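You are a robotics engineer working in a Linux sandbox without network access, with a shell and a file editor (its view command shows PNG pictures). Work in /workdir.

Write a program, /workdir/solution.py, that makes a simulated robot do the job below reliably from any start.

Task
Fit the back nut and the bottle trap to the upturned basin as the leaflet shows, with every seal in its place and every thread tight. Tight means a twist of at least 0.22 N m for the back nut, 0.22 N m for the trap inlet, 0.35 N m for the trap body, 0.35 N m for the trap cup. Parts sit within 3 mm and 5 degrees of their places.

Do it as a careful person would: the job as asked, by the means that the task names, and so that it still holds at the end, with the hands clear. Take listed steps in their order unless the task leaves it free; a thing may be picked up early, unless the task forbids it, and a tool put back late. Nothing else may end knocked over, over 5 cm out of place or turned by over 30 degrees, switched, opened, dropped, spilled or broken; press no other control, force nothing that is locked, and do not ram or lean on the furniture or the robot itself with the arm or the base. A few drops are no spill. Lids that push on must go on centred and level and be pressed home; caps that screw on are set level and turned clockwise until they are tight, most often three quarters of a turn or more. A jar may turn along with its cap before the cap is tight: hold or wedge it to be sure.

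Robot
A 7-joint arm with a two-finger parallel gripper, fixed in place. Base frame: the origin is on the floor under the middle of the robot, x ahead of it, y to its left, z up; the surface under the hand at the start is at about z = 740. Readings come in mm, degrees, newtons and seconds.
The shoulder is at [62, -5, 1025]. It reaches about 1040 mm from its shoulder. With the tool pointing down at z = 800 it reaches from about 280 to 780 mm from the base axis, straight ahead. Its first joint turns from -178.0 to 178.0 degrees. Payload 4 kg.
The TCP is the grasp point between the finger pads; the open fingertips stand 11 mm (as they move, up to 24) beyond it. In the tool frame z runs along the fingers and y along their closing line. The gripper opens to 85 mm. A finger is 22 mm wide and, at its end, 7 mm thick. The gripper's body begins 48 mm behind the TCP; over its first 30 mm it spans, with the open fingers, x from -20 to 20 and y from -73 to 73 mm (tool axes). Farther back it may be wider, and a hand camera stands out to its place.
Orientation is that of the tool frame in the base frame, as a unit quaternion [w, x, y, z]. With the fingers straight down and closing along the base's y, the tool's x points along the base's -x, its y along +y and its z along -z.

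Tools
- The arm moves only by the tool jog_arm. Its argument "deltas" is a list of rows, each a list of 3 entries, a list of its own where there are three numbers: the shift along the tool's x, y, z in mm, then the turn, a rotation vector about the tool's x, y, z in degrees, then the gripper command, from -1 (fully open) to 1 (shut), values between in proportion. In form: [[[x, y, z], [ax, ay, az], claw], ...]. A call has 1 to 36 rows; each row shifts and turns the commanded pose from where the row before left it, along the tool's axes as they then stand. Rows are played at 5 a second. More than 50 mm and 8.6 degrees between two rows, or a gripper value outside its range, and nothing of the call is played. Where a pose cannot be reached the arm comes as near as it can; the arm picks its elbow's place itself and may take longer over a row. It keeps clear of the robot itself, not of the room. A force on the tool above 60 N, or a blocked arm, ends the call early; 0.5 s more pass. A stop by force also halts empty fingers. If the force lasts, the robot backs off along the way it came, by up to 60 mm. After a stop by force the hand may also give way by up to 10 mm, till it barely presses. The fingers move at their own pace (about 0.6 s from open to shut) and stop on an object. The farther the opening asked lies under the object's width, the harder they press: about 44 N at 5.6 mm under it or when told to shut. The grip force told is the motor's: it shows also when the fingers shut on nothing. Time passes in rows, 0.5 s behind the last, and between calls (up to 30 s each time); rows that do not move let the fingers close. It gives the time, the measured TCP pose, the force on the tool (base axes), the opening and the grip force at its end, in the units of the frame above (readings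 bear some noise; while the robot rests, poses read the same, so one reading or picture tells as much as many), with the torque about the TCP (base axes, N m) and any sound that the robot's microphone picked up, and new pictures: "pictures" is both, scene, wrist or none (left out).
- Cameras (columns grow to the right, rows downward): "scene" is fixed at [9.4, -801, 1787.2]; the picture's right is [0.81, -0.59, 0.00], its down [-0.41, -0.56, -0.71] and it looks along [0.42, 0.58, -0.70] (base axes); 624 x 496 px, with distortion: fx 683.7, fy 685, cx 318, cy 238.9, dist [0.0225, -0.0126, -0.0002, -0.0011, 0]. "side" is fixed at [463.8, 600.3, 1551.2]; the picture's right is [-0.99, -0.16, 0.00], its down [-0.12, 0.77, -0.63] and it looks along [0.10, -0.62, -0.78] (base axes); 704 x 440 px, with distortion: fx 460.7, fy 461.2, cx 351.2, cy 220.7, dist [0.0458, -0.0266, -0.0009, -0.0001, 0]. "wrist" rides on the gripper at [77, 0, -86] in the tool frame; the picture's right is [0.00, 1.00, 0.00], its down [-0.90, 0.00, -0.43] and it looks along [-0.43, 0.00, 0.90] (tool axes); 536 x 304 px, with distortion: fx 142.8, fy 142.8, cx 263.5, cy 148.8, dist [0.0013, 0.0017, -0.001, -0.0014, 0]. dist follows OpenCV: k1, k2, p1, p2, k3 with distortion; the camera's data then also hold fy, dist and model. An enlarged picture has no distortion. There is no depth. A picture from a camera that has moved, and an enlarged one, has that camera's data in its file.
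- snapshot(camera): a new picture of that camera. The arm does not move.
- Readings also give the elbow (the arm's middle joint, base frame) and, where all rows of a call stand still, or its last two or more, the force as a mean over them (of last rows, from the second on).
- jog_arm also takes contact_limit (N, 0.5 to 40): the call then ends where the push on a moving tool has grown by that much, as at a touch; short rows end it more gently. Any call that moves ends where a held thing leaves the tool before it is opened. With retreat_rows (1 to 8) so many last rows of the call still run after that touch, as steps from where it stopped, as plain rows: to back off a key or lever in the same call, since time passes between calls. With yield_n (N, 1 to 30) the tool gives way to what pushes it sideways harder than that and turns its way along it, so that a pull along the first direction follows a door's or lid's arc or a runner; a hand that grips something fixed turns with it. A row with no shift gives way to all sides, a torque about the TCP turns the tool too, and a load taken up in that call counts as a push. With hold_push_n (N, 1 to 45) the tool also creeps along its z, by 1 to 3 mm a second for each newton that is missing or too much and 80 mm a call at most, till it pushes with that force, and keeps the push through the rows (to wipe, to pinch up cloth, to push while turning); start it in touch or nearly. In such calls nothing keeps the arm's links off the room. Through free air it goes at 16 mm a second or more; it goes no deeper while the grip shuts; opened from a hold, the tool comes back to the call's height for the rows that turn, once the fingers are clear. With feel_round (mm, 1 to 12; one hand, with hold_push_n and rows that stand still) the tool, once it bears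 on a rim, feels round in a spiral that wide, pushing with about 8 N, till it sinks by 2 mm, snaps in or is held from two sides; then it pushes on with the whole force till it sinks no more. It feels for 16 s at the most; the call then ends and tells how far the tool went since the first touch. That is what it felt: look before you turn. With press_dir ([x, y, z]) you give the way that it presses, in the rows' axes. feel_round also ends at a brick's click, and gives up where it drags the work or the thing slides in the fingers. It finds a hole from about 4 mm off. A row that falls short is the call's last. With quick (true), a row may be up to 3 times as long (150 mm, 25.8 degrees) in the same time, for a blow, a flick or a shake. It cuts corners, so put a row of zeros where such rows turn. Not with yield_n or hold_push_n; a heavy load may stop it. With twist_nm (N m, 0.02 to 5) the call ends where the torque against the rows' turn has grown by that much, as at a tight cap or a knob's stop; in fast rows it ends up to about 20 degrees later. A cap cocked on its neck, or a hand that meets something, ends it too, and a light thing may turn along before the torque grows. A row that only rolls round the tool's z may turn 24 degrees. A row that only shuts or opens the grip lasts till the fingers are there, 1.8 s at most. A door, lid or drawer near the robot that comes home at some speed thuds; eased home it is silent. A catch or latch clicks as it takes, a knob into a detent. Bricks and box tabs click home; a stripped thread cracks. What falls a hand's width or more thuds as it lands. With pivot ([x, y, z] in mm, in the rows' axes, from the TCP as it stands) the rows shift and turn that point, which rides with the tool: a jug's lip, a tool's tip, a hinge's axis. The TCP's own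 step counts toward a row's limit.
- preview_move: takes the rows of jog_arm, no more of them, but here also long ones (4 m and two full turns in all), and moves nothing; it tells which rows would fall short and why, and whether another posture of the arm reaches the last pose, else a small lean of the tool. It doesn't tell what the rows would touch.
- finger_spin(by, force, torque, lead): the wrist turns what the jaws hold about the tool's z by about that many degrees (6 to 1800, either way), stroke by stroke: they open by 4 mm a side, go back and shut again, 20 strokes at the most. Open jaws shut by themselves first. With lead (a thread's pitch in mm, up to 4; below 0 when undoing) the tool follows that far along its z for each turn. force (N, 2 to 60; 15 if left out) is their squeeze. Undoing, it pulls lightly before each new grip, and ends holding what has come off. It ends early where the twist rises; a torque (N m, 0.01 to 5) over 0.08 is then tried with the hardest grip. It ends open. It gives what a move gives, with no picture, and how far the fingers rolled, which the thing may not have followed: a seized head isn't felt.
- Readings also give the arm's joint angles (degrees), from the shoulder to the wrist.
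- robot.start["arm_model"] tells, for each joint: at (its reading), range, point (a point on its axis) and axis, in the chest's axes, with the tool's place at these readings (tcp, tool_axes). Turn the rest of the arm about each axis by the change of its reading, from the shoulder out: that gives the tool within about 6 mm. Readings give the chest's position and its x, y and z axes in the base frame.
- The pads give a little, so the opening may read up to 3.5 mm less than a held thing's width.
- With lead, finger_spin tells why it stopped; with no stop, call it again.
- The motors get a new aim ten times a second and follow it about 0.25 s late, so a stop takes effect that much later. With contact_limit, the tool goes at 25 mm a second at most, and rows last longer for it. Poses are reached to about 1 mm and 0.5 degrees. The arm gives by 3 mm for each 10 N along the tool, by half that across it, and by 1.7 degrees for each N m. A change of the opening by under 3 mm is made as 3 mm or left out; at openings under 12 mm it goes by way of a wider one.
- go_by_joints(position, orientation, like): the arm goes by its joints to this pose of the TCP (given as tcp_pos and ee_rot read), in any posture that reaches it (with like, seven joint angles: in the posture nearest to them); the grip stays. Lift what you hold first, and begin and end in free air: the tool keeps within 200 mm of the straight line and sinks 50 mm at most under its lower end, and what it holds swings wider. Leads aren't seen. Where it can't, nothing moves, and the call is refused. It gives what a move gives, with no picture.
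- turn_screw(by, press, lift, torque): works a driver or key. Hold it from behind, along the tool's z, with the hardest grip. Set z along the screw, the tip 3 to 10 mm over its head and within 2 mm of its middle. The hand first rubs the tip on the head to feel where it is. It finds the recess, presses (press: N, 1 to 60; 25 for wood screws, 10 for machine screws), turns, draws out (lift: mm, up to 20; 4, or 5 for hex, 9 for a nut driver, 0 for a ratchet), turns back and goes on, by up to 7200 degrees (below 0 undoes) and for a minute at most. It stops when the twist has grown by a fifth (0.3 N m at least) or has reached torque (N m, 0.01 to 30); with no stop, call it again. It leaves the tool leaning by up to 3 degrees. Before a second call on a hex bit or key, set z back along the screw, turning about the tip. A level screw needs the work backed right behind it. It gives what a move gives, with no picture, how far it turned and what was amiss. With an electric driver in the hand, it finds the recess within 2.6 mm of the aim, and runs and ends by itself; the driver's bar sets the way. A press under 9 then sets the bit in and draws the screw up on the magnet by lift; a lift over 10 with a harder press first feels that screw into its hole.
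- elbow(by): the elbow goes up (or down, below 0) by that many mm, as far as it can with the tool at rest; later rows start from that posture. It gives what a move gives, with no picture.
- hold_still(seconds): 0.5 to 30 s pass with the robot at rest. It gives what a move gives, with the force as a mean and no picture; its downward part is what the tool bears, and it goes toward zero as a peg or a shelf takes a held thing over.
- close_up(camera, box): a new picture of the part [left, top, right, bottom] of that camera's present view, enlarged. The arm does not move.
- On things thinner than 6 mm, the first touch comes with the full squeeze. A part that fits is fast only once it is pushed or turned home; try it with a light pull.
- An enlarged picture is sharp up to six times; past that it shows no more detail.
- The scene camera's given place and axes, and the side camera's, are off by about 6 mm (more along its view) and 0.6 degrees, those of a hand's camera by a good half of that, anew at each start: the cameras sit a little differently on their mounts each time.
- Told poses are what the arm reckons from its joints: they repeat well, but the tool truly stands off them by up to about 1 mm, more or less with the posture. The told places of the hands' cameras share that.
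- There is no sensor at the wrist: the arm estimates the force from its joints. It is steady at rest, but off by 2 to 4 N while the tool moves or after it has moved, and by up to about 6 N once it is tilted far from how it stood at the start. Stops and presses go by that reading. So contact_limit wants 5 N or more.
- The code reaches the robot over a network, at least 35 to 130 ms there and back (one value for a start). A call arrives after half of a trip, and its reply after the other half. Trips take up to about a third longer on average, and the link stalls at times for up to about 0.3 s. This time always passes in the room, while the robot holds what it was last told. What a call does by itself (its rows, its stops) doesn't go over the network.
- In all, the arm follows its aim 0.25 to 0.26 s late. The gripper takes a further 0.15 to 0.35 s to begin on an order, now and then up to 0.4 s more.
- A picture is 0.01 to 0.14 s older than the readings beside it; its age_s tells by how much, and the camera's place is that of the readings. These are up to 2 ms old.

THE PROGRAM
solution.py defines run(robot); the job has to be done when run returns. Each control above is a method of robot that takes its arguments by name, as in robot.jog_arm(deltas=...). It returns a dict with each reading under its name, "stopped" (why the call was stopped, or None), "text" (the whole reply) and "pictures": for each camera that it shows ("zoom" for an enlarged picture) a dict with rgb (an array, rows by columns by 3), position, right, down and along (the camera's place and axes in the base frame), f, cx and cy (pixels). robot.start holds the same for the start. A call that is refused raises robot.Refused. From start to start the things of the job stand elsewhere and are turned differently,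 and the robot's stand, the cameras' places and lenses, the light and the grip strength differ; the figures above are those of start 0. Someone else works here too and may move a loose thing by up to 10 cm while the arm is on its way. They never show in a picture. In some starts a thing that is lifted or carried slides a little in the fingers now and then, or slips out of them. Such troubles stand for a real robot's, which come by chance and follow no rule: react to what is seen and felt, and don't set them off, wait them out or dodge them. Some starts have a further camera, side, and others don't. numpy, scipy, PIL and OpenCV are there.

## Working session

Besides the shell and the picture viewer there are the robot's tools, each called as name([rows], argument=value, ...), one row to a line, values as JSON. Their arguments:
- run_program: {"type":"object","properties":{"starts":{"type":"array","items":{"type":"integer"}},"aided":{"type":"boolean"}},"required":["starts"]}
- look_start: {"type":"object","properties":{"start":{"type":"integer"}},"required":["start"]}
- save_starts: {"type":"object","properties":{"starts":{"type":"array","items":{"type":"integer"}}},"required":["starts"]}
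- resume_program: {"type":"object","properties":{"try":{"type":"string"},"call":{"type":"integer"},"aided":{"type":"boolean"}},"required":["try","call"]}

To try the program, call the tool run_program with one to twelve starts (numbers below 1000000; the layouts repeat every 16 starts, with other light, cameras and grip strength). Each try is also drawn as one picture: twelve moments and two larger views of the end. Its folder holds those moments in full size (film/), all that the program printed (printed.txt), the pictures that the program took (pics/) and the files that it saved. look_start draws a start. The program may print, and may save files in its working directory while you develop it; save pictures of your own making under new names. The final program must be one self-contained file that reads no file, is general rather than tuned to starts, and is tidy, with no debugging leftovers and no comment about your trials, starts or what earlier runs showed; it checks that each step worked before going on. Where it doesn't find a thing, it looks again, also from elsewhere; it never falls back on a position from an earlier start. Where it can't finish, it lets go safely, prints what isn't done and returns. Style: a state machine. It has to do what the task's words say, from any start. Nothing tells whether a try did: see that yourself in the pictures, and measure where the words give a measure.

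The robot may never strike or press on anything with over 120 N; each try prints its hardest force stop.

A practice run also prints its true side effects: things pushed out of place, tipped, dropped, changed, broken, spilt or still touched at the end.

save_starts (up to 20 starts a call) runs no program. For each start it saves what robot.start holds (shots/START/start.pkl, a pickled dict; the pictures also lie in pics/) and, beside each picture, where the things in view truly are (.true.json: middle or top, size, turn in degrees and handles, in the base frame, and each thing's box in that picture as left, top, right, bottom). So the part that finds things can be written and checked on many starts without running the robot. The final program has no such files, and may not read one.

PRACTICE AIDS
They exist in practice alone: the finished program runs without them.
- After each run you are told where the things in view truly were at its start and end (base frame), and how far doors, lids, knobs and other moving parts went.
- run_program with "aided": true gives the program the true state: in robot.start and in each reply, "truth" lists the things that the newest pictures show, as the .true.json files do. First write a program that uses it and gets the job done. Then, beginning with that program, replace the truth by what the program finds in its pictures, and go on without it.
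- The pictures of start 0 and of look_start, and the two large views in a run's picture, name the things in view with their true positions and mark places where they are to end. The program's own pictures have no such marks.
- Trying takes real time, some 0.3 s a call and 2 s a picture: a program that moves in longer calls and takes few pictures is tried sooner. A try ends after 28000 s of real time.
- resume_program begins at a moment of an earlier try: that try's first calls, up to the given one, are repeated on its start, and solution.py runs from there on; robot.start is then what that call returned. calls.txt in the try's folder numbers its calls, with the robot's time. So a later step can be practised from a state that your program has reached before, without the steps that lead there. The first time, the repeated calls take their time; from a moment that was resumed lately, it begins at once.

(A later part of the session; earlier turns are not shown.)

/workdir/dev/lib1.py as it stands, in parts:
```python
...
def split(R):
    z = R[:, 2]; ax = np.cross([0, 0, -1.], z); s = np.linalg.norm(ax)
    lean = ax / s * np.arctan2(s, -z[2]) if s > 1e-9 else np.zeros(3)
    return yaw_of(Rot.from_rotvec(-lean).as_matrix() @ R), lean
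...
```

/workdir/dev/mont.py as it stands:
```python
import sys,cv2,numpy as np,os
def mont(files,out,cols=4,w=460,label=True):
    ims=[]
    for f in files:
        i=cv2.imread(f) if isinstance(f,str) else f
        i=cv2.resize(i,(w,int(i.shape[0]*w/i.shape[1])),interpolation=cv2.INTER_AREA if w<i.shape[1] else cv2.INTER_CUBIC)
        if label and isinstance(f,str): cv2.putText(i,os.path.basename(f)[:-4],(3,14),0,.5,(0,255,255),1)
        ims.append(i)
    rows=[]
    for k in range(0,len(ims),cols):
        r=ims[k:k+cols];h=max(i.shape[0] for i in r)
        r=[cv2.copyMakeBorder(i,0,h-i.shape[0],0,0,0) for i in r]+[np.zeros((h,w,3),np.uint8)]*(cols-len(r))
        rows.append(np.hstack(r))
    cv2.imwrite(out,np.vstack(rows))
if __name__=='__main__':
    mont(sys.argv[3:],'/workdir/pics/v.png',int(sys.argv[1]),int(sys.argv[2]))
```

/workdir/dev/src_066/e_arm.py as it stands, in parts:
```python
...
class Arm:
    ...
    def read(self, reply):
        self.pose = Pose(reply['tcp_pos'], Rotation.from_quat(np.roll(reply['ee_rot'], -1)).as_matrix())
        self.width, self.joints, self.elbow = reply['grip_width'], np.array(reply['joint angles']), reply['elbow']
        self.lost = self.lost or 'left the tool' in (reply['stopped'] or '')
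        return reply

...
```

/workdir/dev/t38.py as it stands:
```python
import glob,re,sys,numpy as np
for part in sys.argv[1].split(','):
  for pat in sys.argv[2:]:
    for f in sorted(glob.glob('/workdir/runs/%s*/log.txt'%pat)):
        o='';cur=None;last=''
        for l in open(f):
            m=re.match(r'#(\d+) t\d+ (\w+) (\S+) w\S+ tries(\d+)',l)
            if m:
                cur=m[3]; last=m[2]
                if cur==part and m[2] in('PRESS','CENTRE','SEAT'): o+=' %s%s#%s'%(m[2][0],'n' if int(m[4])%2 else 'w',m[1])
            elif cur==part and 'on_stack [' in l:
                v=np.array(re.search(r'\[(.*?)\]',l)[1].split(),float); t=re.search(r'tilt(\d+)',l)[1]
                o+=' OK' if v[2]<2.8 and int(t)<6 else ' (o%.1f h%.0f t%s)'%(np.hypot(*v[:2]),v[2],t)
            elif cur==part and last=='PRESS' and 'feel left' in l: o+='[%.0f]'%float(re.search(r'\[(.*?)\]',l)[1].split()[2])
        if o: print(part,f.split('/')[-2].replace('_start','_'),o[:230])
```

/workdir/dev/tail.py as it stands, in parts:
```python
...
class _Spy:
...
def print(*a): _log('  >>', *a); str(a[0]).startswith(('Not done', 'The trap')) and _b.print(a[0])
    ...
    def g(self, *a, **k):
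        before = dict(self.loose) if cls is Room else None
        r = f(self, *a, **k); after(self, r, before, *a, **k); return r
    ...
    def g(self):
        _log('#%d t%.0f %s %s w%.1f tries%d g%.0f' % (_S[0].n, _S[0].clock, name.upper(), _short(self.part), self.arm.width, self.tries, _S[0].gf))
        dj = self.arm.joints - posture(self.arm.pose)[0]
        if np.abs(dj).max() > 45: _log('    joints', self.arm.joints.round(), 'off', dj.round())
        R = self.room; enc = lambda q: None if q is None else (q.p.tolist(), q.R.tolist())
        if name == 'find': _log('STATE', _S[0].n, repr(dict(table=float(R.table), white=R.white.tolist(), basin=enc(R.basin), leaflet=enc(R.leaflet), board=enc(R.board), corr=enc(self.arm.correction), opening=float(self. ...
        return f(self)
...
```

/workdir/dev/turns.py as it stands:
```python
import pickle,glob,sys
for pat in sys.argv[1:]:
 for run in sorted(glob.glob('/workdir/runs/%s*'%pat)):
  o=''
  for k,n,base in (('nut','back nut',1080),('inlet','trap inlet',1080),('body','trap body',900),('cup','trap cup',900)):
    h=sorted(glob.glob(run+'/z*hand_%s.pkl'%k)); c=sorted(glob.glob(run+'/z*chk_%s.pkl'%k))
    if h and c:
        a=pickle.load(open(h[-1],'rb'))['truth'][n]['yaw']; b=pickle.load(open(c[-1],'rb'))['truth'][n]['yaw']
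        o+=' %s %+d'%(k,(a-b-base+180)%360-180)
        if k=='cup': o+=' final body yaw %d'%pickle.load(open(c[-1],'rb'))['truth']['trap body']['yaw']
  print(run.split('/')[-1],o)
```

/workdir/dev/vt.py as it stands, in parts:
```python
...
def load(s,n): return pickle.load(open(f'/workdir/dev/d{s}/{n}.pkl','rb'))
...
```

run_program(starts=[116,117,118,119,120,121,122,123,124,125,126,127], aided=true)

```text
start 116: the program ran to its end; ended at 1730 s after 621 calls; force stops 0; side effects: none; picture: runs/072_start116/film.png
truly, at the start (base frame, mm): thick black washer middle [492.0, 147.0, 764.0], turned -100.0 degrees; white washer middle [597.0, 230.0, 762.0], turned -100.0 degrees; blue seal middle [678.0, 33.0, 745.0], turned 85.0 degrees; red seal middle [509.0, 246.0, 762.0], turned -100.0 degrees; dip tube middle [419.0, -333.0, 770.0], turned -128.0 degrees; green seal middle [669.0, 117.0, 762.0], turned -100.0 degrees; back nut middle [724.0, 262.0, 755.0], turned 134.0 degrees; trap inlet middle [449.0, -252.0, 763.0], turned -152.0 degrees; trap body middle [517.0, -445.0, 767.0], turned -163.0 degrees; trap cup middle [613.0, -337.0, 764.0], turned 76.0 degrees
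truly, at the end (base frame, mm): thick black washer middle [619.0, -149.0, 814.0], turned -98.0 degrees; white washer middle [618.0, -149.0, 820.0], turned -104.0 degrees; blue seal middle [618.0, -149.0, 853.0], turned 92.0 degrees; red seal middle [618.0, -150.0, 865.0], turned -137.0 degrees; dip tube middle [618.0, -151.0, 927.0], turned -104.0 degrees; green seal middle [618.0, -150.0, 925.0], turned -120.0 degrees; back nut middle [618.0, -150.0, 829.0], turned 105.0 degrees; trap inlet middle [618.0, -150.0, 866.0], turned -155.0 degrees; trap body middle [617.0, -161.0, 903.0], turned -95.0 degrees; trap cup middle [618.0, -150.0, 951.0], turned -118.0 degrees
The trap is fitted.
calls 621 clock 1730 cpu 560

start 117: the program ran to its end; ended at 1807 s after 633 calls; force stops 0; side effects: none; picture: runs/072_start117/film.png
truly, at the start (base frame, mm): thick black washer middle [549.0, 108.0, 764.0], turned -79.0 degrees; white washer middle [619.0, 224.0, 762.0], turned -79.0 degrees; blue seal middle [407.0, -152.0, 745.0], turned 56.0 degrees; red seal middle [530.0, 207.0, 762.0], turned -79.0 degrees; dip tube middle [495.0, -433.0, 770.0], turned -2.0 degrees; green seal middle [726.0, 142.0, 762.0], turned -79.0 degrees; back nut middle [624.0, 140.0, 759.0], turned 64.0 degrees; trap inlet middle [616.0, -578.0, 763.0], turned -140.0 degrees; trap body middle [506.0, -336.0, 767.0], turned -70.0 degrees; trap cup middle [687.0, -338.0, 764.0], turned 147.0 degrees
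truly, at the end (base frame, mm): thick black washer middle [618.0, -150.0, 814.0], turned -79.0 degrees; white washer middle [619.0, -149.0, 820.0], turned -80.0 degrees; blue seal middle [618.0, -150.0, 853.0], turned 58.0 degrees; red seal middle [618.0, -150.0, 865.0], turned -97.0 degrees; dip tube middle [618.0, -150.0, 927.0], turned -10.0 degrees; green seal middle [618.0, -150.0, 925.0], turned -97.0 degrees; back nut middle [618.0, -150.0, 829.0], turned 60.0 degrees; trap inlet middle [618.0, -150.0, 866.0], turned -123.0 degrees; trap body middle [618.0, -161.0, 903.0], turned -90.0 degrees; trap cup middle [618.0, -150.0, 951.0], turned -50.0 degrees
The trap is fitted.
calls 633 clock 1807 cpu 639

start 118: the program ran to its end; ended at 1587 s after 601 calls; force stops 0; side effects: none; picture: runs/072_start118/film.png
truly, at the start (base frame, mm): thick black washer middle [533.0, 189.0, 764.0], turned -83.0 degrees; white washer middle [610.0, 300.0, 762.0], turned -83.0 degrees; blue seal middle [659.0, 114.0, 745.0], turned 171.0 degrees; red seal middle [521.0, 288.0, 762.0], turned -83.0 degrees; dip tube middle [672.0, -233.0, 770.0], turned -178.0 degrees; green seal middle [712.0, 212.0, 762.0], turned -83.0 degrees; back nut middle [587.0, 108.0, 747.0], turned 179.0 degrees; trap inlet middle [617.0, -505.0, 763.0], turned -179.0 degrees; trap body middle [528.0, -372.0, 767.0], turned -171.0 degrees; trap cup middle [904.0, -280.0, 764.0], turned -36.0 degrees; seal board middle [616.0, 250.0, 751.0], turned -83.0 degrees
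truly, at the end (base frame, mm): thick black washer middle [718.0, -50.0, 814.0], turned -98.0 degrees; white washer middle [719.0, -49.0, 820.0], turned -128.0 degrees; blue seal middle [717.0, -51.0, 853.0], turned 178.0 degrees; red seal middle [718.0, -50.0, 865.0], turned -93.0 degrees; dip tube middle [718.0, -49.0, 927.0], turned 173.0 degrees; green seal middle [718.0, -49.0, 925.0], turned -103.0 degrees; back nut middle [718.0, -50.0, 829.0], turned 148.0 degrees; trap inlet middle [718.0, -50.0, 866.0], turned 167.0 degrees; trap body middle [717.0, -61.0, 903.0], turned -97.0 degrees; trap cup middle [718.0, -50.0, 951.0], turned 130.0 degrees
The trap is fitted.
calls 601 clock 1587 cpu 464

start 119: the program ran to its end; ended at 1525 s after 556 calls; force stops 0; side effects: none; picture: runs/072_start119/film.png
truly, at the start (base frame, mm): thick black washer middle [522.0, 51.0, 764.0], turned -92.0 degrees; white washer middle [616.0, 148.0, 762.0], turned -92.0 degrees; blue seal middle [405.0, -72.0, 745.0], turned -76.0 degrees; red seal middle [526.0, 151.0, 762.0], turned -92.0 degrees; dip tube middle [531.0, -320.0, 770.0], turned -102.0 degrees; green seal middle [702.0, 45.0, 762.0], turned -92.0 degrees; back nut middle [492.0, 271.0, 747.0], turned 67.0 degrees; trap inlet middle [460.0, -274.0, 763.0], turned 105.0 degrees; trap body middle [691.0, -422.0, 767.0], turned 104.0 degrees; trap cup middle [507.0, -439.0, 764.0], turned -137.0 degrees
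truly, at the end (base frame, mm): thick black washer middle [618.0, -149.0, 814.0], turned -122.0 degrees; white washer middle [619.0, -149.0, 820.0], turned -127.0 degrees; blue seal middle [618.0, -150.0, 853.0], turned -76.0 degrees; red seal middle [618.0, -150.0, 865.0], turned -99.0 degrees; dip tube middle [618.0, -150.0, 927.0], turned -105.0 degrees; green seal middle [618.0, -150.0, 925.0], turned -95.0 degrees; back nut middle [618.0, -150.0, 829.0], turned 34.0 degrees; trap inlet middle [618.0, -150.0, 866.0], turned 105.0 degrees; trap body middle [618.0, -161.0, 903.0], turned -91.0 degrees; trap cup middle [618.0, -150.0, 951.0], turned 31.0 degrees
The trap is fitted.
calls 556 clock 1525 cpu 460

start 120: the program ran to its end; ended at 1897 s after 671 calls; force stops 0; side effects: none; picture: runs/072_start120/film.png
truly, at the start (base frame, mm): thick black washer middle [511.0, 161.0, 764.0], turned -79.0 degrees; white washer middle [580.0, 276.0, 762.0], turned -79.0 degrees; blue seal middle [479.0, 73.0, 745.0], turned -32.0 degrees; red seal middle [492.0, 259.0, 762.0], turned -79.0 degrees; dip tube middle [674.0, -319.0, 770.0], turned -59.0 degrees; green seal middle [688.0, 195.0, 762.0], turned -79.0 degrees; back nut middle [613.0, 420.0, 747.0], turned 38.0 degrees; trap inlet middle [622.0, -230.0, 763.0], turned 82.0 degrees; trap body middle [541.0, -322.0, 767.0], turned 86.0 degrees; trap cup middle [752.0, -390.0, 764.0], turned 84.0 degrees; seal board middle [590.0, 227.0, 751.0], turned -79.0 degrees
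truly, at the end (base frame, mm): thick black washer middle [668.0, 0.0, 814.0], turned -93.0 degrees; white washer middle [669.0, 1.0, 820.0], turned -94.0 degrees; blue seal middle [668.0, 0.0, 853.0], turned -46.0 degrees; red seal middle [668.0, 0.0, 865.0], turned -87.0 degrees; dip tube middle [668.0, 0.0, 927.0], turned -24.0 degrees; green seal middle [668.0, 1.0, 925.0], turned -77.0 degrees; back nut middle [668.0, 0.0, 829.0], turned -11.0 degrees; trap inlet middle [668.0, 0.0, 866.0], turned 78.0 degrees; trap body middle [667.0, -11.0, 903.0], turned -94.0 degrees; trap cup middle [668.0, 0.0, 951.0], turned -110.0 degrees; seal board middle [591.0, 224.0, 751.0], turned -80.0 degrees
The trap is fitted.
calls 671 clock 1897 cpu 743

start 121: the program ran to its end; ended at 1906 s after 682 calls; force stops 0; side effects: none; picture: runs/072_start121/film.png
truly, at the start (base frame, mm): thick black washer middle [496.0, 117.0, 764.0], turned -83.0 degrees; white washer middle [573.0, 227.0, 762.0], turned -83.0 degrees; blue seal middle [566.0, 75.0, 752.0], turned 24.0 degrees; red seal middle [484.0, 216.0, 762.0], turned -83.0 degrees; dip tube middle [699.0, -351.0, 770.0], turned -171.0 degrees; green seal middle [674.0, 139.0, 762.0], turned -83.0 degrees; back nut middle [714.0, 221.0, 757.0], turned 29.0 degrees; trap inlet middle [650.0, -280.0, 763.0], turned -140.0 degrees; trap body middle [496.0, -181.0, 767.0], turned 11.0 degrees; trap cup middle [641.0, -467.0, 764.0], turned -142.0 degrees; seal board middle [579.0, 177.0, 751.0], turned -83.0 degrees
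truly, at the end (base frame, mm): thick black washer middle [718.0, -101.0, 814.0], turned -113.0 degrees; white washer middle [718.0, -101.0, 820.0], turned -113.0 degrees; blue seal middle [719.0, -100.0, 853.0], turned 98.0 degrees; red seal middle [719.0, -99.0, 865.0], turned -157.0 degrees; dip tube middle [718.0, -99.0, 927.0], turned -150.0 degrees; green seal middle [719.0, -100.0, 925.0], turned -103.0 degrees; back nut middle [718.0, -100.0, 829.0], turned -1.0 degrees; trap inlet middle [718.0, -100.0, 866.0], turned -128.0 degrees; trap body middle [718.0, -111.0, 903.0], turned -92.0 degrees; trap cup middle [718.0, -100.0, 951.0], turned 23.0 degrees
The trap is fitted.
calls 682 clock 1906 cpu 684

start 122: the program ran to its end; ended at 1540 s after 562 calls; force stops 0; side effects: none; picture: runs/072_start122/film.png
truly, at the start (base frame, mm): thick black washer middle [449.0, 172.0, 764.0], turned -100.0 degrees; white washer middle [555.0, 255.0, 762.0], turned -100.0 degrees; blue seal middle [450.0, 12.0, 745.0], turned -148.0 degrees; red seal middle [466.0, 270.0, 762.0], turned -100.0 degrees; dip tube middle [668.0, -401.0, 770.0], turned 3.0 degrees; green seal middle [627.0, 142.0, 762.0], turned -100.0 degrees; back nut middle [708.0, 219.0, 754.0], turned 31.0 degrees; trap inlet middle [486.0, -385.0, 763.0], turned 157.0 degrees; trap body middle [671.0, -492.0, 767.0], turned -94.0 degrees; trap cup middle [601.0, -321.0, 764.0], turned 169.0 degrees
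truly, at the end (base frame, mm): thick black washer middle [618.0, -99.0, 814.0], turned -102.0 degrees; white washer middle [618.0, -100.0, 820.0], turned -100.0 degrees; blue seal middle [618.0, -99.0, 853.0], turned -150.0 degrees; red seal middle [618.0, -100.0, 865.0], turned -153.0 degrees; dip tube middle [618.0, -99.0, 927.0], turned 9.0 degrees; green seal middle [617.0, -100.0, 925.0], turned -117.0 degrees; back nut middle [618.0, -100.0, 829.0], turned 34.0 degrees; trap inlet middle [618.0, -100.0, 866.0], turned 147.0 degrees; trap body middle [618.0, -111.0, 903.0], turned -88.0 degrees; trap cup middle [618.0, -100.0, 951.0], turned -26.0 degrees
The trap is fitted.
calls 562 clock 1540 cpu 460

start 123: the program ran to its end; ended at 1530 s after 550 calls; force stops 0; side effects: none; picture: runs/072_start123/film.png
truly, at the start (base frame, mm): thick black washer middle [550.0, 119.0, 764.0], turned -95.0 degrees; white washer middle [648.0, 210.0, 762.0], turned -95.0 degrees; blue seal middle [412.0, 14.0, 745.0], turned -29.0 degrees; red seal middle [559.0, 218.0, 762.0], turned -95.0 degrees; dip tube middle [581.0, -334.0, 770.0], turned -115.0 degrees; green seal middle [729.0, 103.0, 762.0], turned -95.0 degrees; back nut middle [427.0, 178.0, 747.0], turned -154.0 degrees; trap inlet middle [490.0, -332.0, 763.0], turned -39.0 degrees; trap body middle [752.0, -414.0, 767.0], turned 168.0 degrees; trap cup middle [440.0, -64.0, 764.0], turned 2.0 degrees
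truly, at the end (base frame, mm): thick black washer middle [619.0, -150.0, 814.0], turned -125.0 degrees; white washer middle [617.0, -149.0, 820.0], turned -95.0 degrees; blue seal middle [617.0, -150.0, 853.0], turned -1.0 degrees; red seal middle [618.0, -150.0, 865.0], turned -101.0 degrees; dip tube middle [618.0, -150.0, 927.0], turned -122.0 degrees; green seal middle [619.0, -150.0, 925.0], turned -101.0 degrees; back nut middle [618.0, -150.0, 829.0], turned 177.0 degrees; trap inlet middle [618.0, -150.0, 866.0], turned -66.0 degrees; trap body middle [618.0, -161.0, 903.0], turned -90.0 degrees; trap cup middle [618.0, -150.0, 951.0], turned 168.0 degrees
The trap is fitted.
calls 550 clock 1530 cpu 463

start 124: the program ran to its end; ended at 3656 s after 858 calls; force stops 0; side effects: none; picture: runs/072_start124/film.png
truly, at the start (base frame, mm): thick black washer middle [492.0, 199.0, 764.0], turned -108.0 degrees; white washer middle [608.0, 267.0, 762.0], turned -108.0 degrees; blue seal middle [404.0, -19.0, 745.0], turned -128.0 degrees; red seal middle [523.0, 295.0, 762.0], turned -108.0 degrees; dip tube middle [653.0, -561.0, 770.0], turned -115.0 degrees; green seal middle [664.0, 145.0, 762.0], turned -108.0 degrees; back nut middle [627.0, 82.0, 747.0], turned 71.0 degrees; trap inlet middle [460.0, -247.0, 763.0], turned 158.0 degrees; trap body middle [710.0, -377.0, 767.0], turned -148.0 degrees; trap cup middle [608.0, -390.0, 764.0], turned 168.0 degrees
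truly, at the end (base frame, mm): 
Not done: trap cup
calls 858 clock 3656 cpu 991

start 125: the program ran to its end; ended at 1657 s after 593 calls; force stops 0; side effects: none; picture: runs/072_start125/film.png
truly, at the start (base frame, mm): thick black washer middle [484.0, 77.0, 764.0], turned -86.0 degrees; white washer middle [566.0, 184.0, 762.0], turned -86.0 degrees; blue seal middle [490.0, 284.0, 745.0], turned 96.0 degrees; red seal middle [477.0, 177.0, 762.0], turned -86.0 degrees; dip tube middle [627.0, -290.0, 770.0], turned -141.0 degrees; green seal middle [664.0, 91.0, 762.0], turned -86.0 degrees; back nut middle [721.0, 324.0, 747.0], turned 135.0 degrees; trap inlet middle [491.0, -83.0, 763.0], turned -65.0 degrees; trap body middle [660.0, -375.0, 767.0], turned -179.0 degrees; trap cup middle [461.0, -174.0, 764.0], turned -178.0 degrees; seal board middle [570.0, 134.0, 751.0], turned -86.0 degrees
truly, at the end (base frame, mm): thick black washer middle [668.0, -100.0, 814.0], turned -116.0 degrees; white washer middle [668.0, -100.0, 820.0], turned -146.0 degrees; blue seal middle [669.0, -100.0, 853.0], turned 89.0 degrees; red seal middle [668.0, -100.0, 865.0], turned -145.0 degrees; dip tube middle [669.0, -100.0, 927.0], turned -148.0 degrees; green seal middle [668.0, -99.0, 925.0], turned -93.0 degrees; back nut middle [668.0, -100.0, 829.0], turned 135.0 degrees; trap inlet middle [668.0, -100.0, 866.0], turned -65.0 degrees; trap body middle [668.0, -111.0, 903.0], turned -88.0 degrees; trap cup middle [668.0, -100.0, 951.0], turned -13.0 degrees
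The trap is fitted.
calls 593 clock 1656 cpu 541

start 126: the program ran to its end; ended at 1608 s after 596 calls; force stops 0; side effects: none; picture: runs/072_start126/film.png
truly, at the start (base frame, mm): thick black washer middle [557.0, 134.0, 764.0], turned -82.0 degrees; white washer middle [633.0, 245.0, 762.0], turned -82.0 degrees; blue seal middle [350.0, 174.0, 745.0], turned -127.0 degrees; red seal middle [544.0, 233.0, 762.0], turned -82.0 degrees; dip tube middle [362.0, -179.0, 770.0], turned 69.0 degrees; green seal middle [736.0, 158.0, 762.0], turned -82.0 degrees; back nut middle [744.0, 332.0, 747.0], turned -22.0 degrees; trap inlet middle [469.0, -407.0, 763.0], turned 1.0 degrees; trap body middle [670.0, -461.0, 767.0], turned 174.0 degrees; trap cup middle [679.0, -341.0, 764.0], turned -164.0 degrees
truly, at the end (base frame, mm): thick black washer middle [618.0, -100.0, 814.0], turned -83.0 degrees; white washer middle [619.0, -100.0, 820.0], turned -83.0 degrees; blue seal middle [618.0, -101.0, 853.0], turned -124.0 degrees; red seal middle [617.0, -100.0, 865.0], turned -116.0 degrees; dip tube middle [619.0, -100.0, 927.0], turned 60.0 degrees; green seal middle [618.0, -101.0, 925.0], turned -100.0 degrees; back nut middle [618.0, -100.0, 829.0], turned -70.0 degrees; trap inlet middle [618.0, -100.0, 866.0], turned -7.0 degrees; trap body middle [618.0, -111.0, 903.0], turned -90.0 degrees; trap cup middle [618.0, -100.0, 951.0], turned -1.0 degrees
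The trap is fitted.
calls 596 clock 1608 cpu 478

start 127: the program ran to its end; ended at 1864 s after 666 calls; force stops 0; side effects: none; picture: runs/072_start127/film.png
truly, at the start (base frame, mm): thick black washer middle [614.0, 200.0, 764.0], turned -88.0 degrees; white washer middle [701.0, 303.0, 762.0], turned -88.0 degrees; blue seal middle [529.0, 130.0, 745.0], turned -118.0 degrees; red seal middle [611.0, 300.0, 762.0], turned -88.0 degrees; dip tube middle [750.0, -193.0, 770.0], turned 76.0 degrees; green seal middle [794.0, 206.0, 762.0], turned -88.0 degrees; back nut middle [666.0, 411.0, 747.0], turned -74.0 degrees; trap inlet middle [658.0, -192.0, 763.0], turned 81.0 degrees; trap body middle [524.0, -140.0, 767.0], turned -18.0 degrees; trap cup middle [630.0, -313.0, 764.0], turned -94.0 degrees
truly, at the end (base frame, mm): thick black washer middle [719.0, 1.0, 814.0], turned -84.0 degrees; white washer middle [718.0, -1.0, 820.0], turned -118.0 degrees; blue seal middle [719.0, 0.0, 853.0], turned -136.0 degrees; red seal middle [718.0, 0.0, 865.0], turned -94.0 degrees; dip tube middle [718.0, 0.0, 927.0], turned 67.0 degrees; green seal middle [718.0, 1.0, 925.0], turned -107.0 degrees; back nut middle [718.0, 0.0, 829.0], turned -74.0 degrees; trap inlet middle [718.0, 0.0, 866.0], turned 101.0 degrees; trap body middle [718.0, -11.0, 903.0], turned -90.0 degrees; trap cup middle [718.0, 0.0, 951.0], turned 116.0 degrees
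The trap is fitted.
calls 666 clock 1864 cpu 659
```

```bash
cd /workdir; dev/dg 072; python3 dev/t38.py green,red,blue,white,black 072 | grep -v "^\S* \S*  OK$"; python3 dev/turns.py 072
```

```text
== 072_start116
 nut#158 f p (z021 con err[-3.1, -63.3, 6.4] t11/1) {it is no longer where it was seen} RL f (z022 none) SS f p c pl T 940 119! k 
 inlet#271 f p {LEFT} RL f p c pl T 940 149! k 
 body#382 f p sd f p c pl T 840 70! k yaw-86/-89 
 green#479 f u f p c (z057 in_ err[-0.2, -2.3, -0.4] t2/2) pl k PRESS k PRESS k 
== 072_start117
 white#127 f p c (z018 slid[0.4, 0.2, -4.1]) pl k 
 nut#159 f p c (z022 in_ err[0.2, 0.3, 5.2] t0/0) pl FEELROUND T 930 135! k 
 inlet#244 f p (z029 con err[-59.6, 7.0, 0.8] t0/0) {it is no longer where it was seen} RL f (z030 none) SS f p c pl T 890 180! k 
 body#375 f p sd f p c pl T 840 60! k yaw-83/-82 
 green#478 f u f p c pl k PRESS k PRESS k 
== 072_start118
 red#282 f u f (z033 rec err[-0.6, -0.4, -1.2] t13/20) p (z034 con err[-2.0, -2.4, -1.2] t13/20) c pl k 
 body#331 f p sd f p c pl T 891! k yaw-89/-90 
 green#430 f u f u f p c pl k PRESS k 
 cup#523 f p (z055 con err[58.4, -33.4, -0.5] t0/0) {it is no longer where it was seen} RL f (z056 none) SS f p c pl T 860 41! k 
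== 072_start119
 red#289 f u f (z033 rec err[0.1, -1.7, -1.8] t26/20) p (z034 con err[-0.3, -1.1, -1.8] t26/20) c (z035 slid[-0.0, 0.4, -4.3]) pl k 
 body#341 f p sd f p sd f p c pl T 840 60! k yaw-84/-85 
== 072_start120
 red#288 f u f p c pl k PRESS k 
 body#358 f p sd f p sd f (z042 rec err[-18.3, 12.8, 3.3] t90/90) p (z043 con err[-18.6, 12.8, 3.3] t90/90) {met} RL f (z044 rec err[0.5, 0.0, 3.7] t90/90) p (z045 con err[0.5, 0.7, 3.7] t90/90) sd {LEFT} LET_GO f p sd {LEFT} LET_GO f (z048 none) SS f p c {LEFT} RL f p c pl T 830 73! k yaw-85/-86 
 green#563 f u f p c pl k PRESS k 
== 072_start121
 nut#157 f (z020 rec err[-0.9, 0.5, -0.8] t14/20) p (z021 con err[-1.3, 0.6, -0.8] t14/20) c (z022 in_ err[-0.9, 0.6, -0.7] t0/6) pl T 920 143! k 
 blue#202 f p {LEFT} RL f p c (z028 in_ err[167.8, -176.3, 132.6] t32/38) (z028 slid[16.1, 0.0, -9.2]) pl k (z029 None) SS f p c (z034 in_ err[0.5, 0.7, 2.3] t0/1) pl k p sd f p c pl k 
 body#475 f p sd f p c pl T 901! k yaw-85/-84 
 green#573 f u f p c pl k PRESS k 
== 072_start122
 black#0 f p c pl FEELROUND k 
 red#288 f u f p {nohold} RL f p c pl k 
 body#352 f p sd f p c pl T 890 86! k yaw-80/-80 
 green#450 f u f p c pl k PRESS k 
== 072_start123
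 red#288 f u f (z033 rec err[-0.7, -2.4, 1.2] t13/20) p (z034 con err[-0.2, -1.6, 1.2] t13/20) c pl k 
 body#337 f p sd f p sd f p c (z043 in_ err[-1.8, -2.5, 0.2] t0/0) pl T 840 60! k yaw-84/-84 
== 072_start124
 body#336 f p sd f p c pl T 850 92! k yaw-83/-81 
 tube#401 f p c {LEFT} RL f (z045 none) SS f p sd {LEFT} LET_GO f (z050 none) SS f p sd f p sd f p c pl k 
 green#560 f u f p c (z064 slid[-0.3, -0.3, -3.6]) pl k PRESS k CENTRE k PRESS k 
 cup#674 f p c {LEFT} RL k (z071 on_ err[62.6, 560.4, 181.6] t2/174) T 860 710 720 k {the arm fell short} RL k (z072 on_ err[62.2, 559.6, 181.5] t2/174) T 860 710 720 k {the arm fell short} RL k (z073 on_ err[61.8, 560.4, 181.8] t1/174) T 850 720 720 k {the arm fell short} RL k (z074 on_ err[61.8, 560.3, 181.9] t1/174) T 850 720 720 k {the arm fell short} RL k (z075 on_ err[62.0, 560.4, 181.8] t1/174) T 850 720 720 k {the arm fell short} RL k (z076 on_ err[61.9, 560.0, 181.4] t1/174) T 850 720 720 k {the arm fell s
== 072_start125
 black#0 (z008 rec err[2.5, -1.0, -0.0] t0/0) f p c pl k 
 body#337 f p sd f p c pl T 850 69! k yaw-82/-81 
 tube#403 f p (z044 con err[46.8, -25.0, -0.0] t0/0) {it is no longer where it was seen} RL f (z045 none) SS f p c pl k 
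 green#471 f u f p c pl k PRESS k 
 cup#546 f (z058 rec err[2.5, -0.5, -0.0] t0/0) p c pl T 870 31! k 
== 072_start126
 blue#201 f p {nohold} RL f p c pl k 
 red#305 f u f p c pl k PRESS k 
 body#371 f p sd f p c pl T 850 70! k yaw-80/-81 
 green#467 f u f u f p c pl k PRESS k 
== 072_start127
 white#127 f p c {LEFT} RL f (z018 none) SS f p c pl k 
 red#321 f u f p c pl k PRESS k 
 body#395 f p sd {LEFT} LET_GO f p sd {LEFT} LET_GO f (z047 none) SS f p sd f p c pl T 891! k yaw-80/-82 
 green#548 f u f p c (z063 slid[7.7, 1.2, -3.6]) pl k PRESS k 
green 072_116  (o0.3 h8 t15) Pw#528[-11][-1] (o0.6 h7 t15) Pn#551[-11][0] OK
green 072_117  (o0.4 h8 t16) Pw#530[-11][-9][-6][-2] (o0.3 h8 t17) Pn#563[-11][0] OK
green 072_118  (o0.0 h9 t15) Pn#492[-12][-12][0] OK
green 072_120  (o0.2 h7 t15) Pw#609[-11][0] OK
green 072_121  (o0.6 h7 t12) Pw#625[-0] OK
green 072_122  (o0.3 h7 t12) Pw#500[0] OK
green 072_124  (o1.4 h9 t19) Pw#612[-10][-1] (o5.3 h10 t27) Cn#632 (o0.1 h8 t16) Pw#651[-11][0] OK
green 072_125  (o0.6 h8 t14) Pw#523[-8][-0] OK
green 072_126  (o0.1 h6 t13) Pn#534[-0] OK
green 072_127  (o0.4 h9 t17) Pw#597[-11][0] OK
red 072_120  (o0.1 h21 t21) Pw#335[-24][-0] OK
red 072_126  (o0.6 h19 t13) Pw#357[0] OK
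red 072_127  (o0.3 h21 t19) Pw#373[-22][0] OK
blue 072_121  (o9.8 h18 t180) OK
072_start116  nut +0 inlet +3 body +17 cup +15 final body yaw -95
072_start117  nut +0 inlet -4 body +12 cup +17 final body yaw -90
072_start118  nut +1 inlet +9 body +18 cup +15 final body yaw -97
072_start119  nut +3 inlet +0 body +13 cup +14 final body yaw -91
072_start120  nut +4 inlet +3 body +10 cup +14 final body yaw -94
072_start121  nut +1 inlet +2 body +12 cup +15 final body yaw -92
072_start122  nut -4 inlet +9 body +12 cup +15 final body yaw -88
072_start123  nut -1 inlet +26 body +11 cup +13 final body yaw -90
072_start124  nut -2 inlet +3 body +9
072_start125  nut +0 inlet -1 body +12 cup +15 final body yaw -88
072_start126  nut +2 inlet +6 body +11 cup +16 final body yaw -90
072_start127  nut -1 inlet -6 body +10 cup +16 final body yaw -90
```

```bash
cd /workdir; grep -v STATE runs/072_start124/log.txt | awk '/FIND cup/{f=1} f' | cut -c1-200 | head -120
```

```text
#674 t1907 FIND cup w84.7 tries0 g0
    z069 recognise cup [ 608.5 -389.8  739.8] 0.21 err[ 0.5  0.2 -0.2] tilt0/0
#680 t1929 PICK cup w84.7 tries0 g0
    grasp pitch 0 open 74 lean 0 
    z070 confirm True [ 0.3  0.1 -0. ] 0.17 err[ 0.8  0.3 -0.2] tilt0/0
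    feel left [-0.1 -0.4  0.6]
#688 t1948 CARRY cup w57.7 tries0 g29
     ! jog_arm  ['heard: thud', 'stopped in row 9: the held thing left the tool; the commanded pose is now the measured one']
  >> trap cup: carry: stopped in row 9: the held thing left the tool; the commanded pose is now the measured one
#689 t1951 RECOVER cup w0.0 tries1 g24
#689 t1951 LET_GO cup w0.0 tries1 g24
#691 t1954 CHECK cup w73.8 tries1 g0
    z071 on_stack [ 0.3  0.2 -3.2] 0.20 err[ 62.6 560.4 181.6] tilt2/174
#698 t1963 TIGHTEN cup w85.0 tries2 g0
     ! finger_spin  ['fingers rolled: 860.0']
     ! finger_spin  ['fingers rolled: 710.0']
     ! finger_spin  ['fingers rolled: 720.0']
#709 t2172 CHECK cup w72.1 tries3 g0
    joints [  10.   41.   44.   62.  -27.   86. -164.] off [  20.    4.   44.    1.  -27.    5. -342.]
     ! jog_arm  ['out of reach, approached as far as the arm can: row 7 (row 7: joint 6, 7 at its end (1 is at the shoulder); sh']
     ! elbow  ['out of reach, approached as far as the arm can: row 1']
  >> trap cup: check: the arm fell short
#712 t2177 RECOVER cup w85.0 tries4 g0
    joints [  22.   68.  112.   69.  -75.  118. -175.] off [  32.   34.  112.    2.  -75.   38. -315.]
#712 t2177 LET_GO cup w85.0 tries4 g0
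    joints [  22.   68.  112.   69.  -75.  118. -175.] off [  32.   34.  112.    2.  -75.   38. -315.]
     ! jog_arm  ['out of reach, approached as far as the arm can: row 2 (row 2: joint 6, 7 at its end (1 is at the shoulder); sh']
     ! jog_arm  ['out of reach, approached as far as the arm can: row 1 (row 1: joint 6, 7 at its end (1 is at the shoulder); sh']
#715 t2193 CHECK cup w85.0 tries4 g0
    z072 on_stack [ 0.4  0.7 -3.3] 0.20 err[ 62.2 559.6 181.5] tilt2/174
#721 t2201 TIGHTEN cup w85.0 tries5 g0
     ! finger_spin  ['fingers rolled: 860.0']
     ! finger_spin  ['fingers rolled: 710.0']
     ! finger_spin  ['fingers rolled: 720.0']
#732 t2414 CHECK cup w72.4 tries6 g0
    joints [  10.   41.   44.   62.  -27.   86. -163.] off [  20.    4.   44.    1.  -27.    4. -342.]
     ! jog_arm  ['out of reach, approached as far as the arm can: row 7 (row 7: joint 6, 7 at its end (1 is at the shoulder); sh']
     ! elbow  ['out of reach, approached as far as the arm can: row 1']
  >> trap cup: check: the arm fell short
#735 t2418 RECOVER cup w85.0 tries7 g0
    joints [  22.   68.  113.   70.  -75.  117. -175.] off [  33.   35.  113.    2.  -75.   38. -315.]
#735 t2418 LET_GO cup w85.0 tries7 g0
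    joints [  22.   68.  113.   70.  -75.  117. -175.] off [  33.   35.  113.    2.  -75.   38. -315.]
     ! jog_arm  ['out of reach, approached as far as the arm can: row 2 (row 2: joint 6, 7 at its end (1 is at the shoulder); sh']
     ! jog_arm  ['out of reach, approached as far as the arm can: row 1 (row 1: joint 6, 7 at its end (1 is at the shoulder); sh']
#738 t2434 CHECK cup w85.0 tries7 g0
    z073 on_stack [ 0.3  0.3 -3. ] 0.22 err[ 61.8 560.4 181.8] tilt1/174
#744 t2442 TIGHTEN cup w85.0 tries8 g0
     ! finger_spin  ['fingers rolled: 850.0']
     ! finger_spin  ['fingers rolled: 720.0']
     ! finger_spin  ['fingers rolled: 720.0']
#755 t2652 CHECK cup w71.8 tries9 g0
    joints [  11.   40.   45.   63.  -27.   85. -163.] off [  21.    4.   45.    1.  -28.    4. -342.]
     ! jog_arm  ['out of reach, approached as far as the arm can: row 7 (row 7: joint 6, 7 at its end (1 is at the shoulder); sh']
     ! elbow  ['out of reach, approached as far as the arm can: row 1']
  >> trap cup: check: the arm fell short
#758 t2657 RECOVER cup w85.0 tries10 g0
    joints [  22.   68.  113.   70.  -75.  117. -175.] off [  33.   36.  113.    2.  -76.   39. -314.]
#758 t2657 LET_GO cup w85.0 tries10 g0
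    joints [  22.   68.  113.   70.  -75.  117. -175.] off [  33.   36.  113.    2.  -76.   39. -314.]
     ! jog_arm  ['out of reach, approached as far as the arm can: row 2 (row 2: joint 6, 7 at its end (1 is at the shoulder); sh']
     ! jog_arm  ['out of reach, approached as far as the arm can: row 2 (row 2: joint 6, 7 at its end (1 is at the shoulder); sh']
#761 t2673 CHECK cup w85.0 tries10 g0
    z074 on_stack [ 0.4  0.4 -2.9] 0.21 err[ 61.8 560.3 181.9] tilt1/174
#767 t2681 TIGHTEN cup w85.0 tries11 g0
     ! finger_spin  ['fingers rolled: 850.0']
     ! finger_spin  ['fingers rolled: 720.0']
     ! finger_spin  ['fingers rolled: 720.0']
#778 t2892 CHECK cup w72.1 tries12 g0
    joints [  11.   41.   44.   62.  -27.   86. -163.] off [  20.    4.   44.    1.  -28.    4. -342.]
     ! jog_arm  ['out of reach, approached as far as the arm can: row 7 (row 7: joint 6, 7 at its end (1 is at the shoulder); sh']
     ! elbow  ['out of reach, approached as far as the arm can: row 1']
  >> trap cup: check: the arm fell short
#781 t2896 RECOVER cup w85.0 tries13 g0
    joints [  22.   68.  113.   70.  -75.  118. -175.] off [  33.   35.  113.    1.  -75.   39. -315.]
#781 t2896 LET_GO cup w85.0 tries13 g0
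    joints [  22.   68.  113.   70.  -75.  118. -175.] off [  33.   35.  113.    1.  -75.   39. -315.]
     ! jog_arm  ['out of reach, approached as far as the arm can: row 2 (row 2: joint 6, 7 at its end (1 is at the shoulder); sh']
     ! jog_arm  ['out of reach, approached as far as the arm can: row 1 (row 1: joint 6, 7 at its end (1 is at the shoulder); sh']
#784 t2912 CHECK cup w85.0 tries13 g0
    z075 on_stack [ 0.4  0.2 -3. ] 0.21 err[ 62.  560.4 181.8] tilt1/174
#790 t2921 TIGHTEN cup w85.0 tries14 g0
     ! finger_spin  ['fingers rolled: 850.0']
     ! finger_spin  ['fingers rolled: 720.0']
     ! finger_spin  ['fingers rolled: 720.0']
#801 t3131 CHECK cup w72.1 tries15 g0
    joints [  11.   41.   44.   62.  -27.   86. -163.] off [  20.    4.   44.    1.  -27.    4. -342.]
     ! jog_arm  ['out of reach, approached as far as the arm can: row 7 (row 7: joint 6, 7 at its end (1 is at the shoulder); sh']
     ! elbow  ['out of reach, approached as far as the arm can: row 1']
  >> trap cup: check: the arm fell short
#804 t3136 RECOVER cup w85.0 tries16 g0
    joints [  22.   68.  113.   70.  -75.  117. -175.] off [  33.   35.  113.    2.  -75.   38. -315.]
#804 t3136 LET_GO cup w85.0 tries16 g0
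    joints [  22.   68.  113.   70.  -75.  117. -175.] off [  33.   35.  113.    2.  -75.   38. -315.]
     ! jog_arm  ['out of reach, approached as far as the arm can: row 2 (row 2: joint 6, 7 at its end (1 is at the shoulder); sh']
     ! jog_arm  ['out of reach, approached as far as the arm can: row 1 (row 1: joint 6, 7 at its end (1 is at the shoulder); sh']
#807 t3151 CHECK cup w85.0 tries16 g0
    z076 on_stack [ 0.5  0.4 -3.5] 0.20 err[ 61.9 560.  181.4] tilt1/174
#813 t3160 TIGHTEN cup w85.0 tries17 g0
     ! finger_spin  ['fingers rolled: 850.0']
     ! finger_spin  ['fingers rolled: 720.0']
     ! finger_spin  ['fingers rolled: 720.0']
#823 t3370 CHECK cup w72.4 tries18 g0
    joints [  10.   41.   44.   61.  -27.   87. -163.] off [  20.    4.   44.    1.  -27.    4. -342.]
     ! jog_arm  ['out of reach, approached as far as the arm can: row 7 (row 7: joint 6, 7 at its end (1 is at the shoulder); sh']
     ! elbow  ['out of reach, approached as far as the arm can: row 1']
  >> trap cup: check: the arm fell short
#826 t3375 RECOVER cup w85.0 tries19 g0
    joints [  22.   67.  112.   68.  -75.  118. -176.] off [  32.   34.  112.    2.  -75.   38. -315.]
#826 t3375 LET_GO cup w85.0 tries19 g0
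    joints [  22.   67.  112.   68.  -75.  118. -176.] off [  32.   34.  112.    2.  -75.   38. -315.]
     ! jog_arm  ['out of reach, approached as far as the arm can: row 2 (row 2: joint 6, 7 at its end (1 is at the shoulder); sh']
     ! jog_arm  ['out of reach, approached as far as the arm can: row 1 (row 1: joint 6, 7 at its end (1 is at the shoulder); sh']
#829 t3391 CHECK cup w85.0 tries19 g0
    z077 on_stack [ 0.5  0.6 -3.4] 0.15 err[ 61.9 559.9 181.4] tilt1/174
#835 t3399 TIGHTEN cup w85.0 tries20 g0
     ! finger_spin  ['fingers rolled: 850.0']
     ! finger_spin  ['fingers rolled: 720.0']
     ! finger_spin  ['fingers rolled: 720.0']
#845 t3607 CHECK cup w71.8 tries21 g0
```

```bash
cd /workdir; grep -H HEAVE runs/06[4-6]*/log.txt | sed 's/runs.//; s/.log.txt:HEAVE//' | grep "body\|cup"; for s in 116 117 118 119 120 121 122 123 124 125 126 127; do echo $s $(grep "CARRY body" runs/072_start$s/log.txt | tail -1 | awk '{print $NF}'); done | xargs; cat dev/turns.py
```

```text
066_start108 body g25 turned 40 [2, -176, -86, 168] [0 0 0 0]
066_start108 cup g26 turned 39 [2, -176, -92, -23] [ 0  0  0 -1]
066_start109 body g36 turned 39 [135, -67, -86, -178] [ 0  0 -1  0]
066_start109 cup g37 turned 38 [135, -67, -90, -7] [ 0 -1 -6 -9]
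066_start110 body g38 turned 40 [-68, -5, -85, -164] [ 0  0 -1  0]
066_start111 body g30 turned 40 [-88, 81, -84, -94] [ 0  0 -1  0]
066_start111 cup g30 turned 39 [-88, 81, -92, 117] [ 0  0 -1 -1]
066_start112 body g25 turned 40 [136, -66, -83, -95] [0 0 0 0]
066_start112 cup g26 turned 39 [136, -66, -89, 74] [ 0 -1 -1 -1]
066_start113 body g37 turned 38 [-90, -95, -88, -106] [ 0 -1 -1  0]
066_start113 cup g37 turned 40 [-90, -96, -93, 4] [ 0 -1 -3 -6]
066_start114 body g26 turned 39 [12, 132, -85, -104] [ 0 -1  0  0]
066_start114 cup g25 turned 39 [12, 131, -92, 80] [ 0  0 -1 -3]
066_start115 body g39 turned 39 [-150, 68, -86, 34] [ 0  0 -1  0]
066_start115 cup g38 turned 40 [-150, 68, -91, -157] [ 0 -1 -2 -2]
116 g44 117 g36 118 g44 119 g35 120 g29 121 g34 122 g30 123 g31 124 g29 125 g40 126 g39 127 g34
import pickle,glob,sys
for pat in sys.argv[1:]:
 for run in sorted(glob.glob('/workdir/runs/%s*'%pat)):
  o=''
  for k,n,base in (('nut','back nut',1080),('inlet','trap inlet',1080),('body','trap body',900),('cup','trap cup',900)):
    h=sorted(glob.glob(run+'/z*hand_%s.pkl'%k)); c=sorted(glob.glob(run+'/z*chk_%s.pkl'%k))
    if h and c:
        a=pickle.load(open(h[-1],'rb'))['truth'][n]['yaw']; b=pickle.load(open(c[-1],'rb'))['truth'][n]['yaw']
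        o+=' %s %+d'%(k,(a-b-base+180)%360-180)
        if k=='cup': o+=' final body yaw %d'%pickle.load(open(c[-1],'rb'))['truth']['trap body']['yaw']
  print(run.split('/')[-1],o)
```

```bash
cd /workdir; python3 dev/mont.py 1 1400 runs/072_start124/z071*.jpg runs/072_start123/z*chk_cup.jpg
```

```text
(no output)
```

View /workdir/pics/v.png

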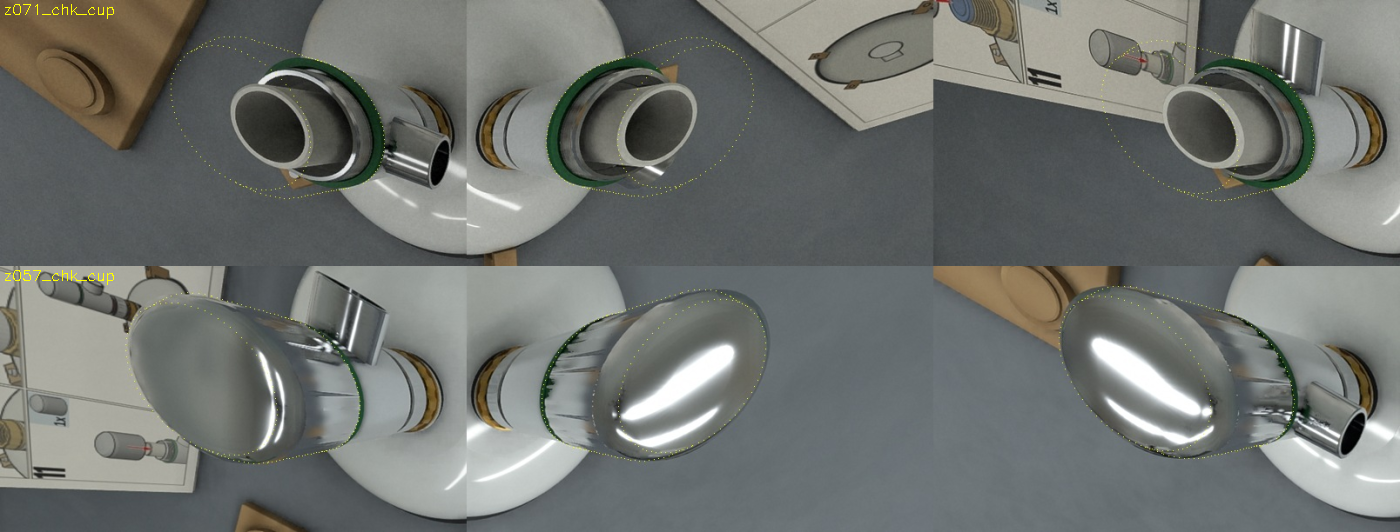

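```bash
cd /workdir; cat > dev/t40.py <<'E'
import pickle,glob,sys,re
for pat in sys.argv[1:]:
 for run in sorted(glob.glob('/workdir/runs/%s*'%pat)):
  def tr(k):
    f=sorted(glob.glob(run+'/z*%s.pkl'%k)); return pickle.load(open(f[-1],'rb'))['truth'] if f else None
  T=[tr(k) for k in ('chk_inlet','hand_body','chk_body','hand_cup','chk_cup')]
  if None in T: continue
  w=lambda a:(a+180)%360-180
  log=open(run+'/log.txt').read(); g=re.findall(r'CARRY body.* (g\d+)',log)
  f=sorted(glob.glob(run+'/z*hand_body.pkl'))[-1]
  print(run.split('/')[-1],g[-1:] ,'inlet',[int(w(t['trap inlet']['yaw']-T[0]['trap inlet']['yaw'])) for t in T[2:]],'body held %d'%w(T[1]['trap body']['yaw']-180),[int(t['trap body']['yaw']) for t in T[2:]],
   'rel',[int(w(T[1]['trap body']['yaw']-180-t['trap body']['yaw']+t['trap inlet']['yaw']-T[0]['trap inlet']['yaw'])) for t in T[2:]], re.findall(r'TIGHTEN body.*?CHECK',log,re.S)[-1].count('finger_spin'))
E
python3 dev/t40.py 041 043 066 072
```

```text
041_start10 [] inlet [0, 0, 0] body held -79 [-87, -87, -93] rel [8, 8, 14] 2
041_start12 [] inlet [0, 0, -2] body held -85 [-95, -95, -106] rel [10, 10, 19] 2
041_start2 [] inlet [-2, -2, -2] body held -69 [-81, -81, -85] rel [10, 10, 14] 2
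041_start3 [] inlet [-2, -2, -2] body held -79 [-92, -92, -96] rel [11, 11, 15] 1
041_start4 [] inlet [0, 0, 1] body held -84 [-95, -95, -99] rel [11, 11, 16] 2
041_start9 [] inlet [0, 0, 0] body held -66 [-75, -75, -82] rel [9, 9, 16] 2
043_start11 ['g30'] inlet [0, 0, 0] body held -73 [-85, -85, -89] rel [12, 12, 16] 2
043_start14 ['g44'] inlet [0, 0, 0] body held -74 [-87, -87, -90] rel [13, 13, 16] 2
043_start15 ['g44'] inlet [0, 0, 0] body held -74 [-86, -86, -89] rel [12, 12, 15] 2
043_start5 ['g35'] inlet [0, 0, 0] body held -74 [-85, -85, -93] rel [11, 11, 19] 1
043_start6 ['g41'] inlet [0, 0, 0] body held -74 [-87, -87, -93] rel [13, 13, 19] 1
043_start8 ['g36'] inlet [0, 0, 0] body held -76 [-89, -89, -91] rel [13, 13, 15] 2
066_start108 ['g27'] inlet [-1, -1, -1] body held -75 [-86, -86, -93] rel [10, 10, 17] 2
066_start109 ['g36'] inlet [-1, -1, -2] body held -73 [-87, -87, -96] rel [13, 13, 21] 2
066_start111 ['g32'] inlet [0, 0, 0] body held -74 [-85, -85, -93] rel [11, 11, 19] 1
066_start112 ['g27'] inlet [0, 0, -1] body held -74 [-83, -83, -91] rel [9, 9, 16] 2
066_start113 ['g36'] inlet [-1, -1, -2] body held -77 [-89, -89, -96] rel [11, 11, 17] 1
066_start114 ['g26'] inlet [-1, -1, -1] body held -74 [-85, -85, -93] rel [10, 10, 18] 1
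066_start115 ['g38'] inlet [0, 0, -1] body held -74 [-87, -87, -93] rel [13, 13, 18] 1
072_start116 ['g44'] inlet [-1, -1, -1] body held -72 [-89, -89, -95] rel [16, 16, 22] 2
072_start117 ['g36'] inlet [-1, -1, -2] body held -70 [-82, -82, -90] rel [11, 11, 18] 2
072_start118 ['g44'] inlet [-5, -5, -5] body held -72 [-90, -90, -97] rel [13, 13, 20] 1
072_start119 ['g35'] inlet [-1, -1, -1] body held -72 [-85, -85, -91] rel [12, 12, 18] 2
072_start120 ['g29'] inlet [0, 0, -1] body held -76 [-86, -86, -94] rel [10, 10, 17] 2
072_start121 ['g34'] inlet [-1, -1, -2] body held -72 [-84, -84, -92] rel [11, 11, 18] 1
072_start122 ['g30'] inlet [-1, -1, -1] body held -68 [-80, -80, -88] rel [11, 11, 19] 2
072_start123 ['g31'] inlet [0, 0, -1] body held -73 [-84, -84, -90] rel [11, 11, 16] 2
072_start125 ['g40'] inlet [0, 0, -1] body held -69 [-81, -81, -88] rel [12, 12, 18] 2
072_start126 ['g39'] inlet [-1, -1, -1] body held -70 [-81, -81, -90] rel [10, 10, 19] 2
072_start127 ['g34'] inlet [0, 0, -1] body held -72 [-82, -82, -90] rel [10, 10, 17] 1
```

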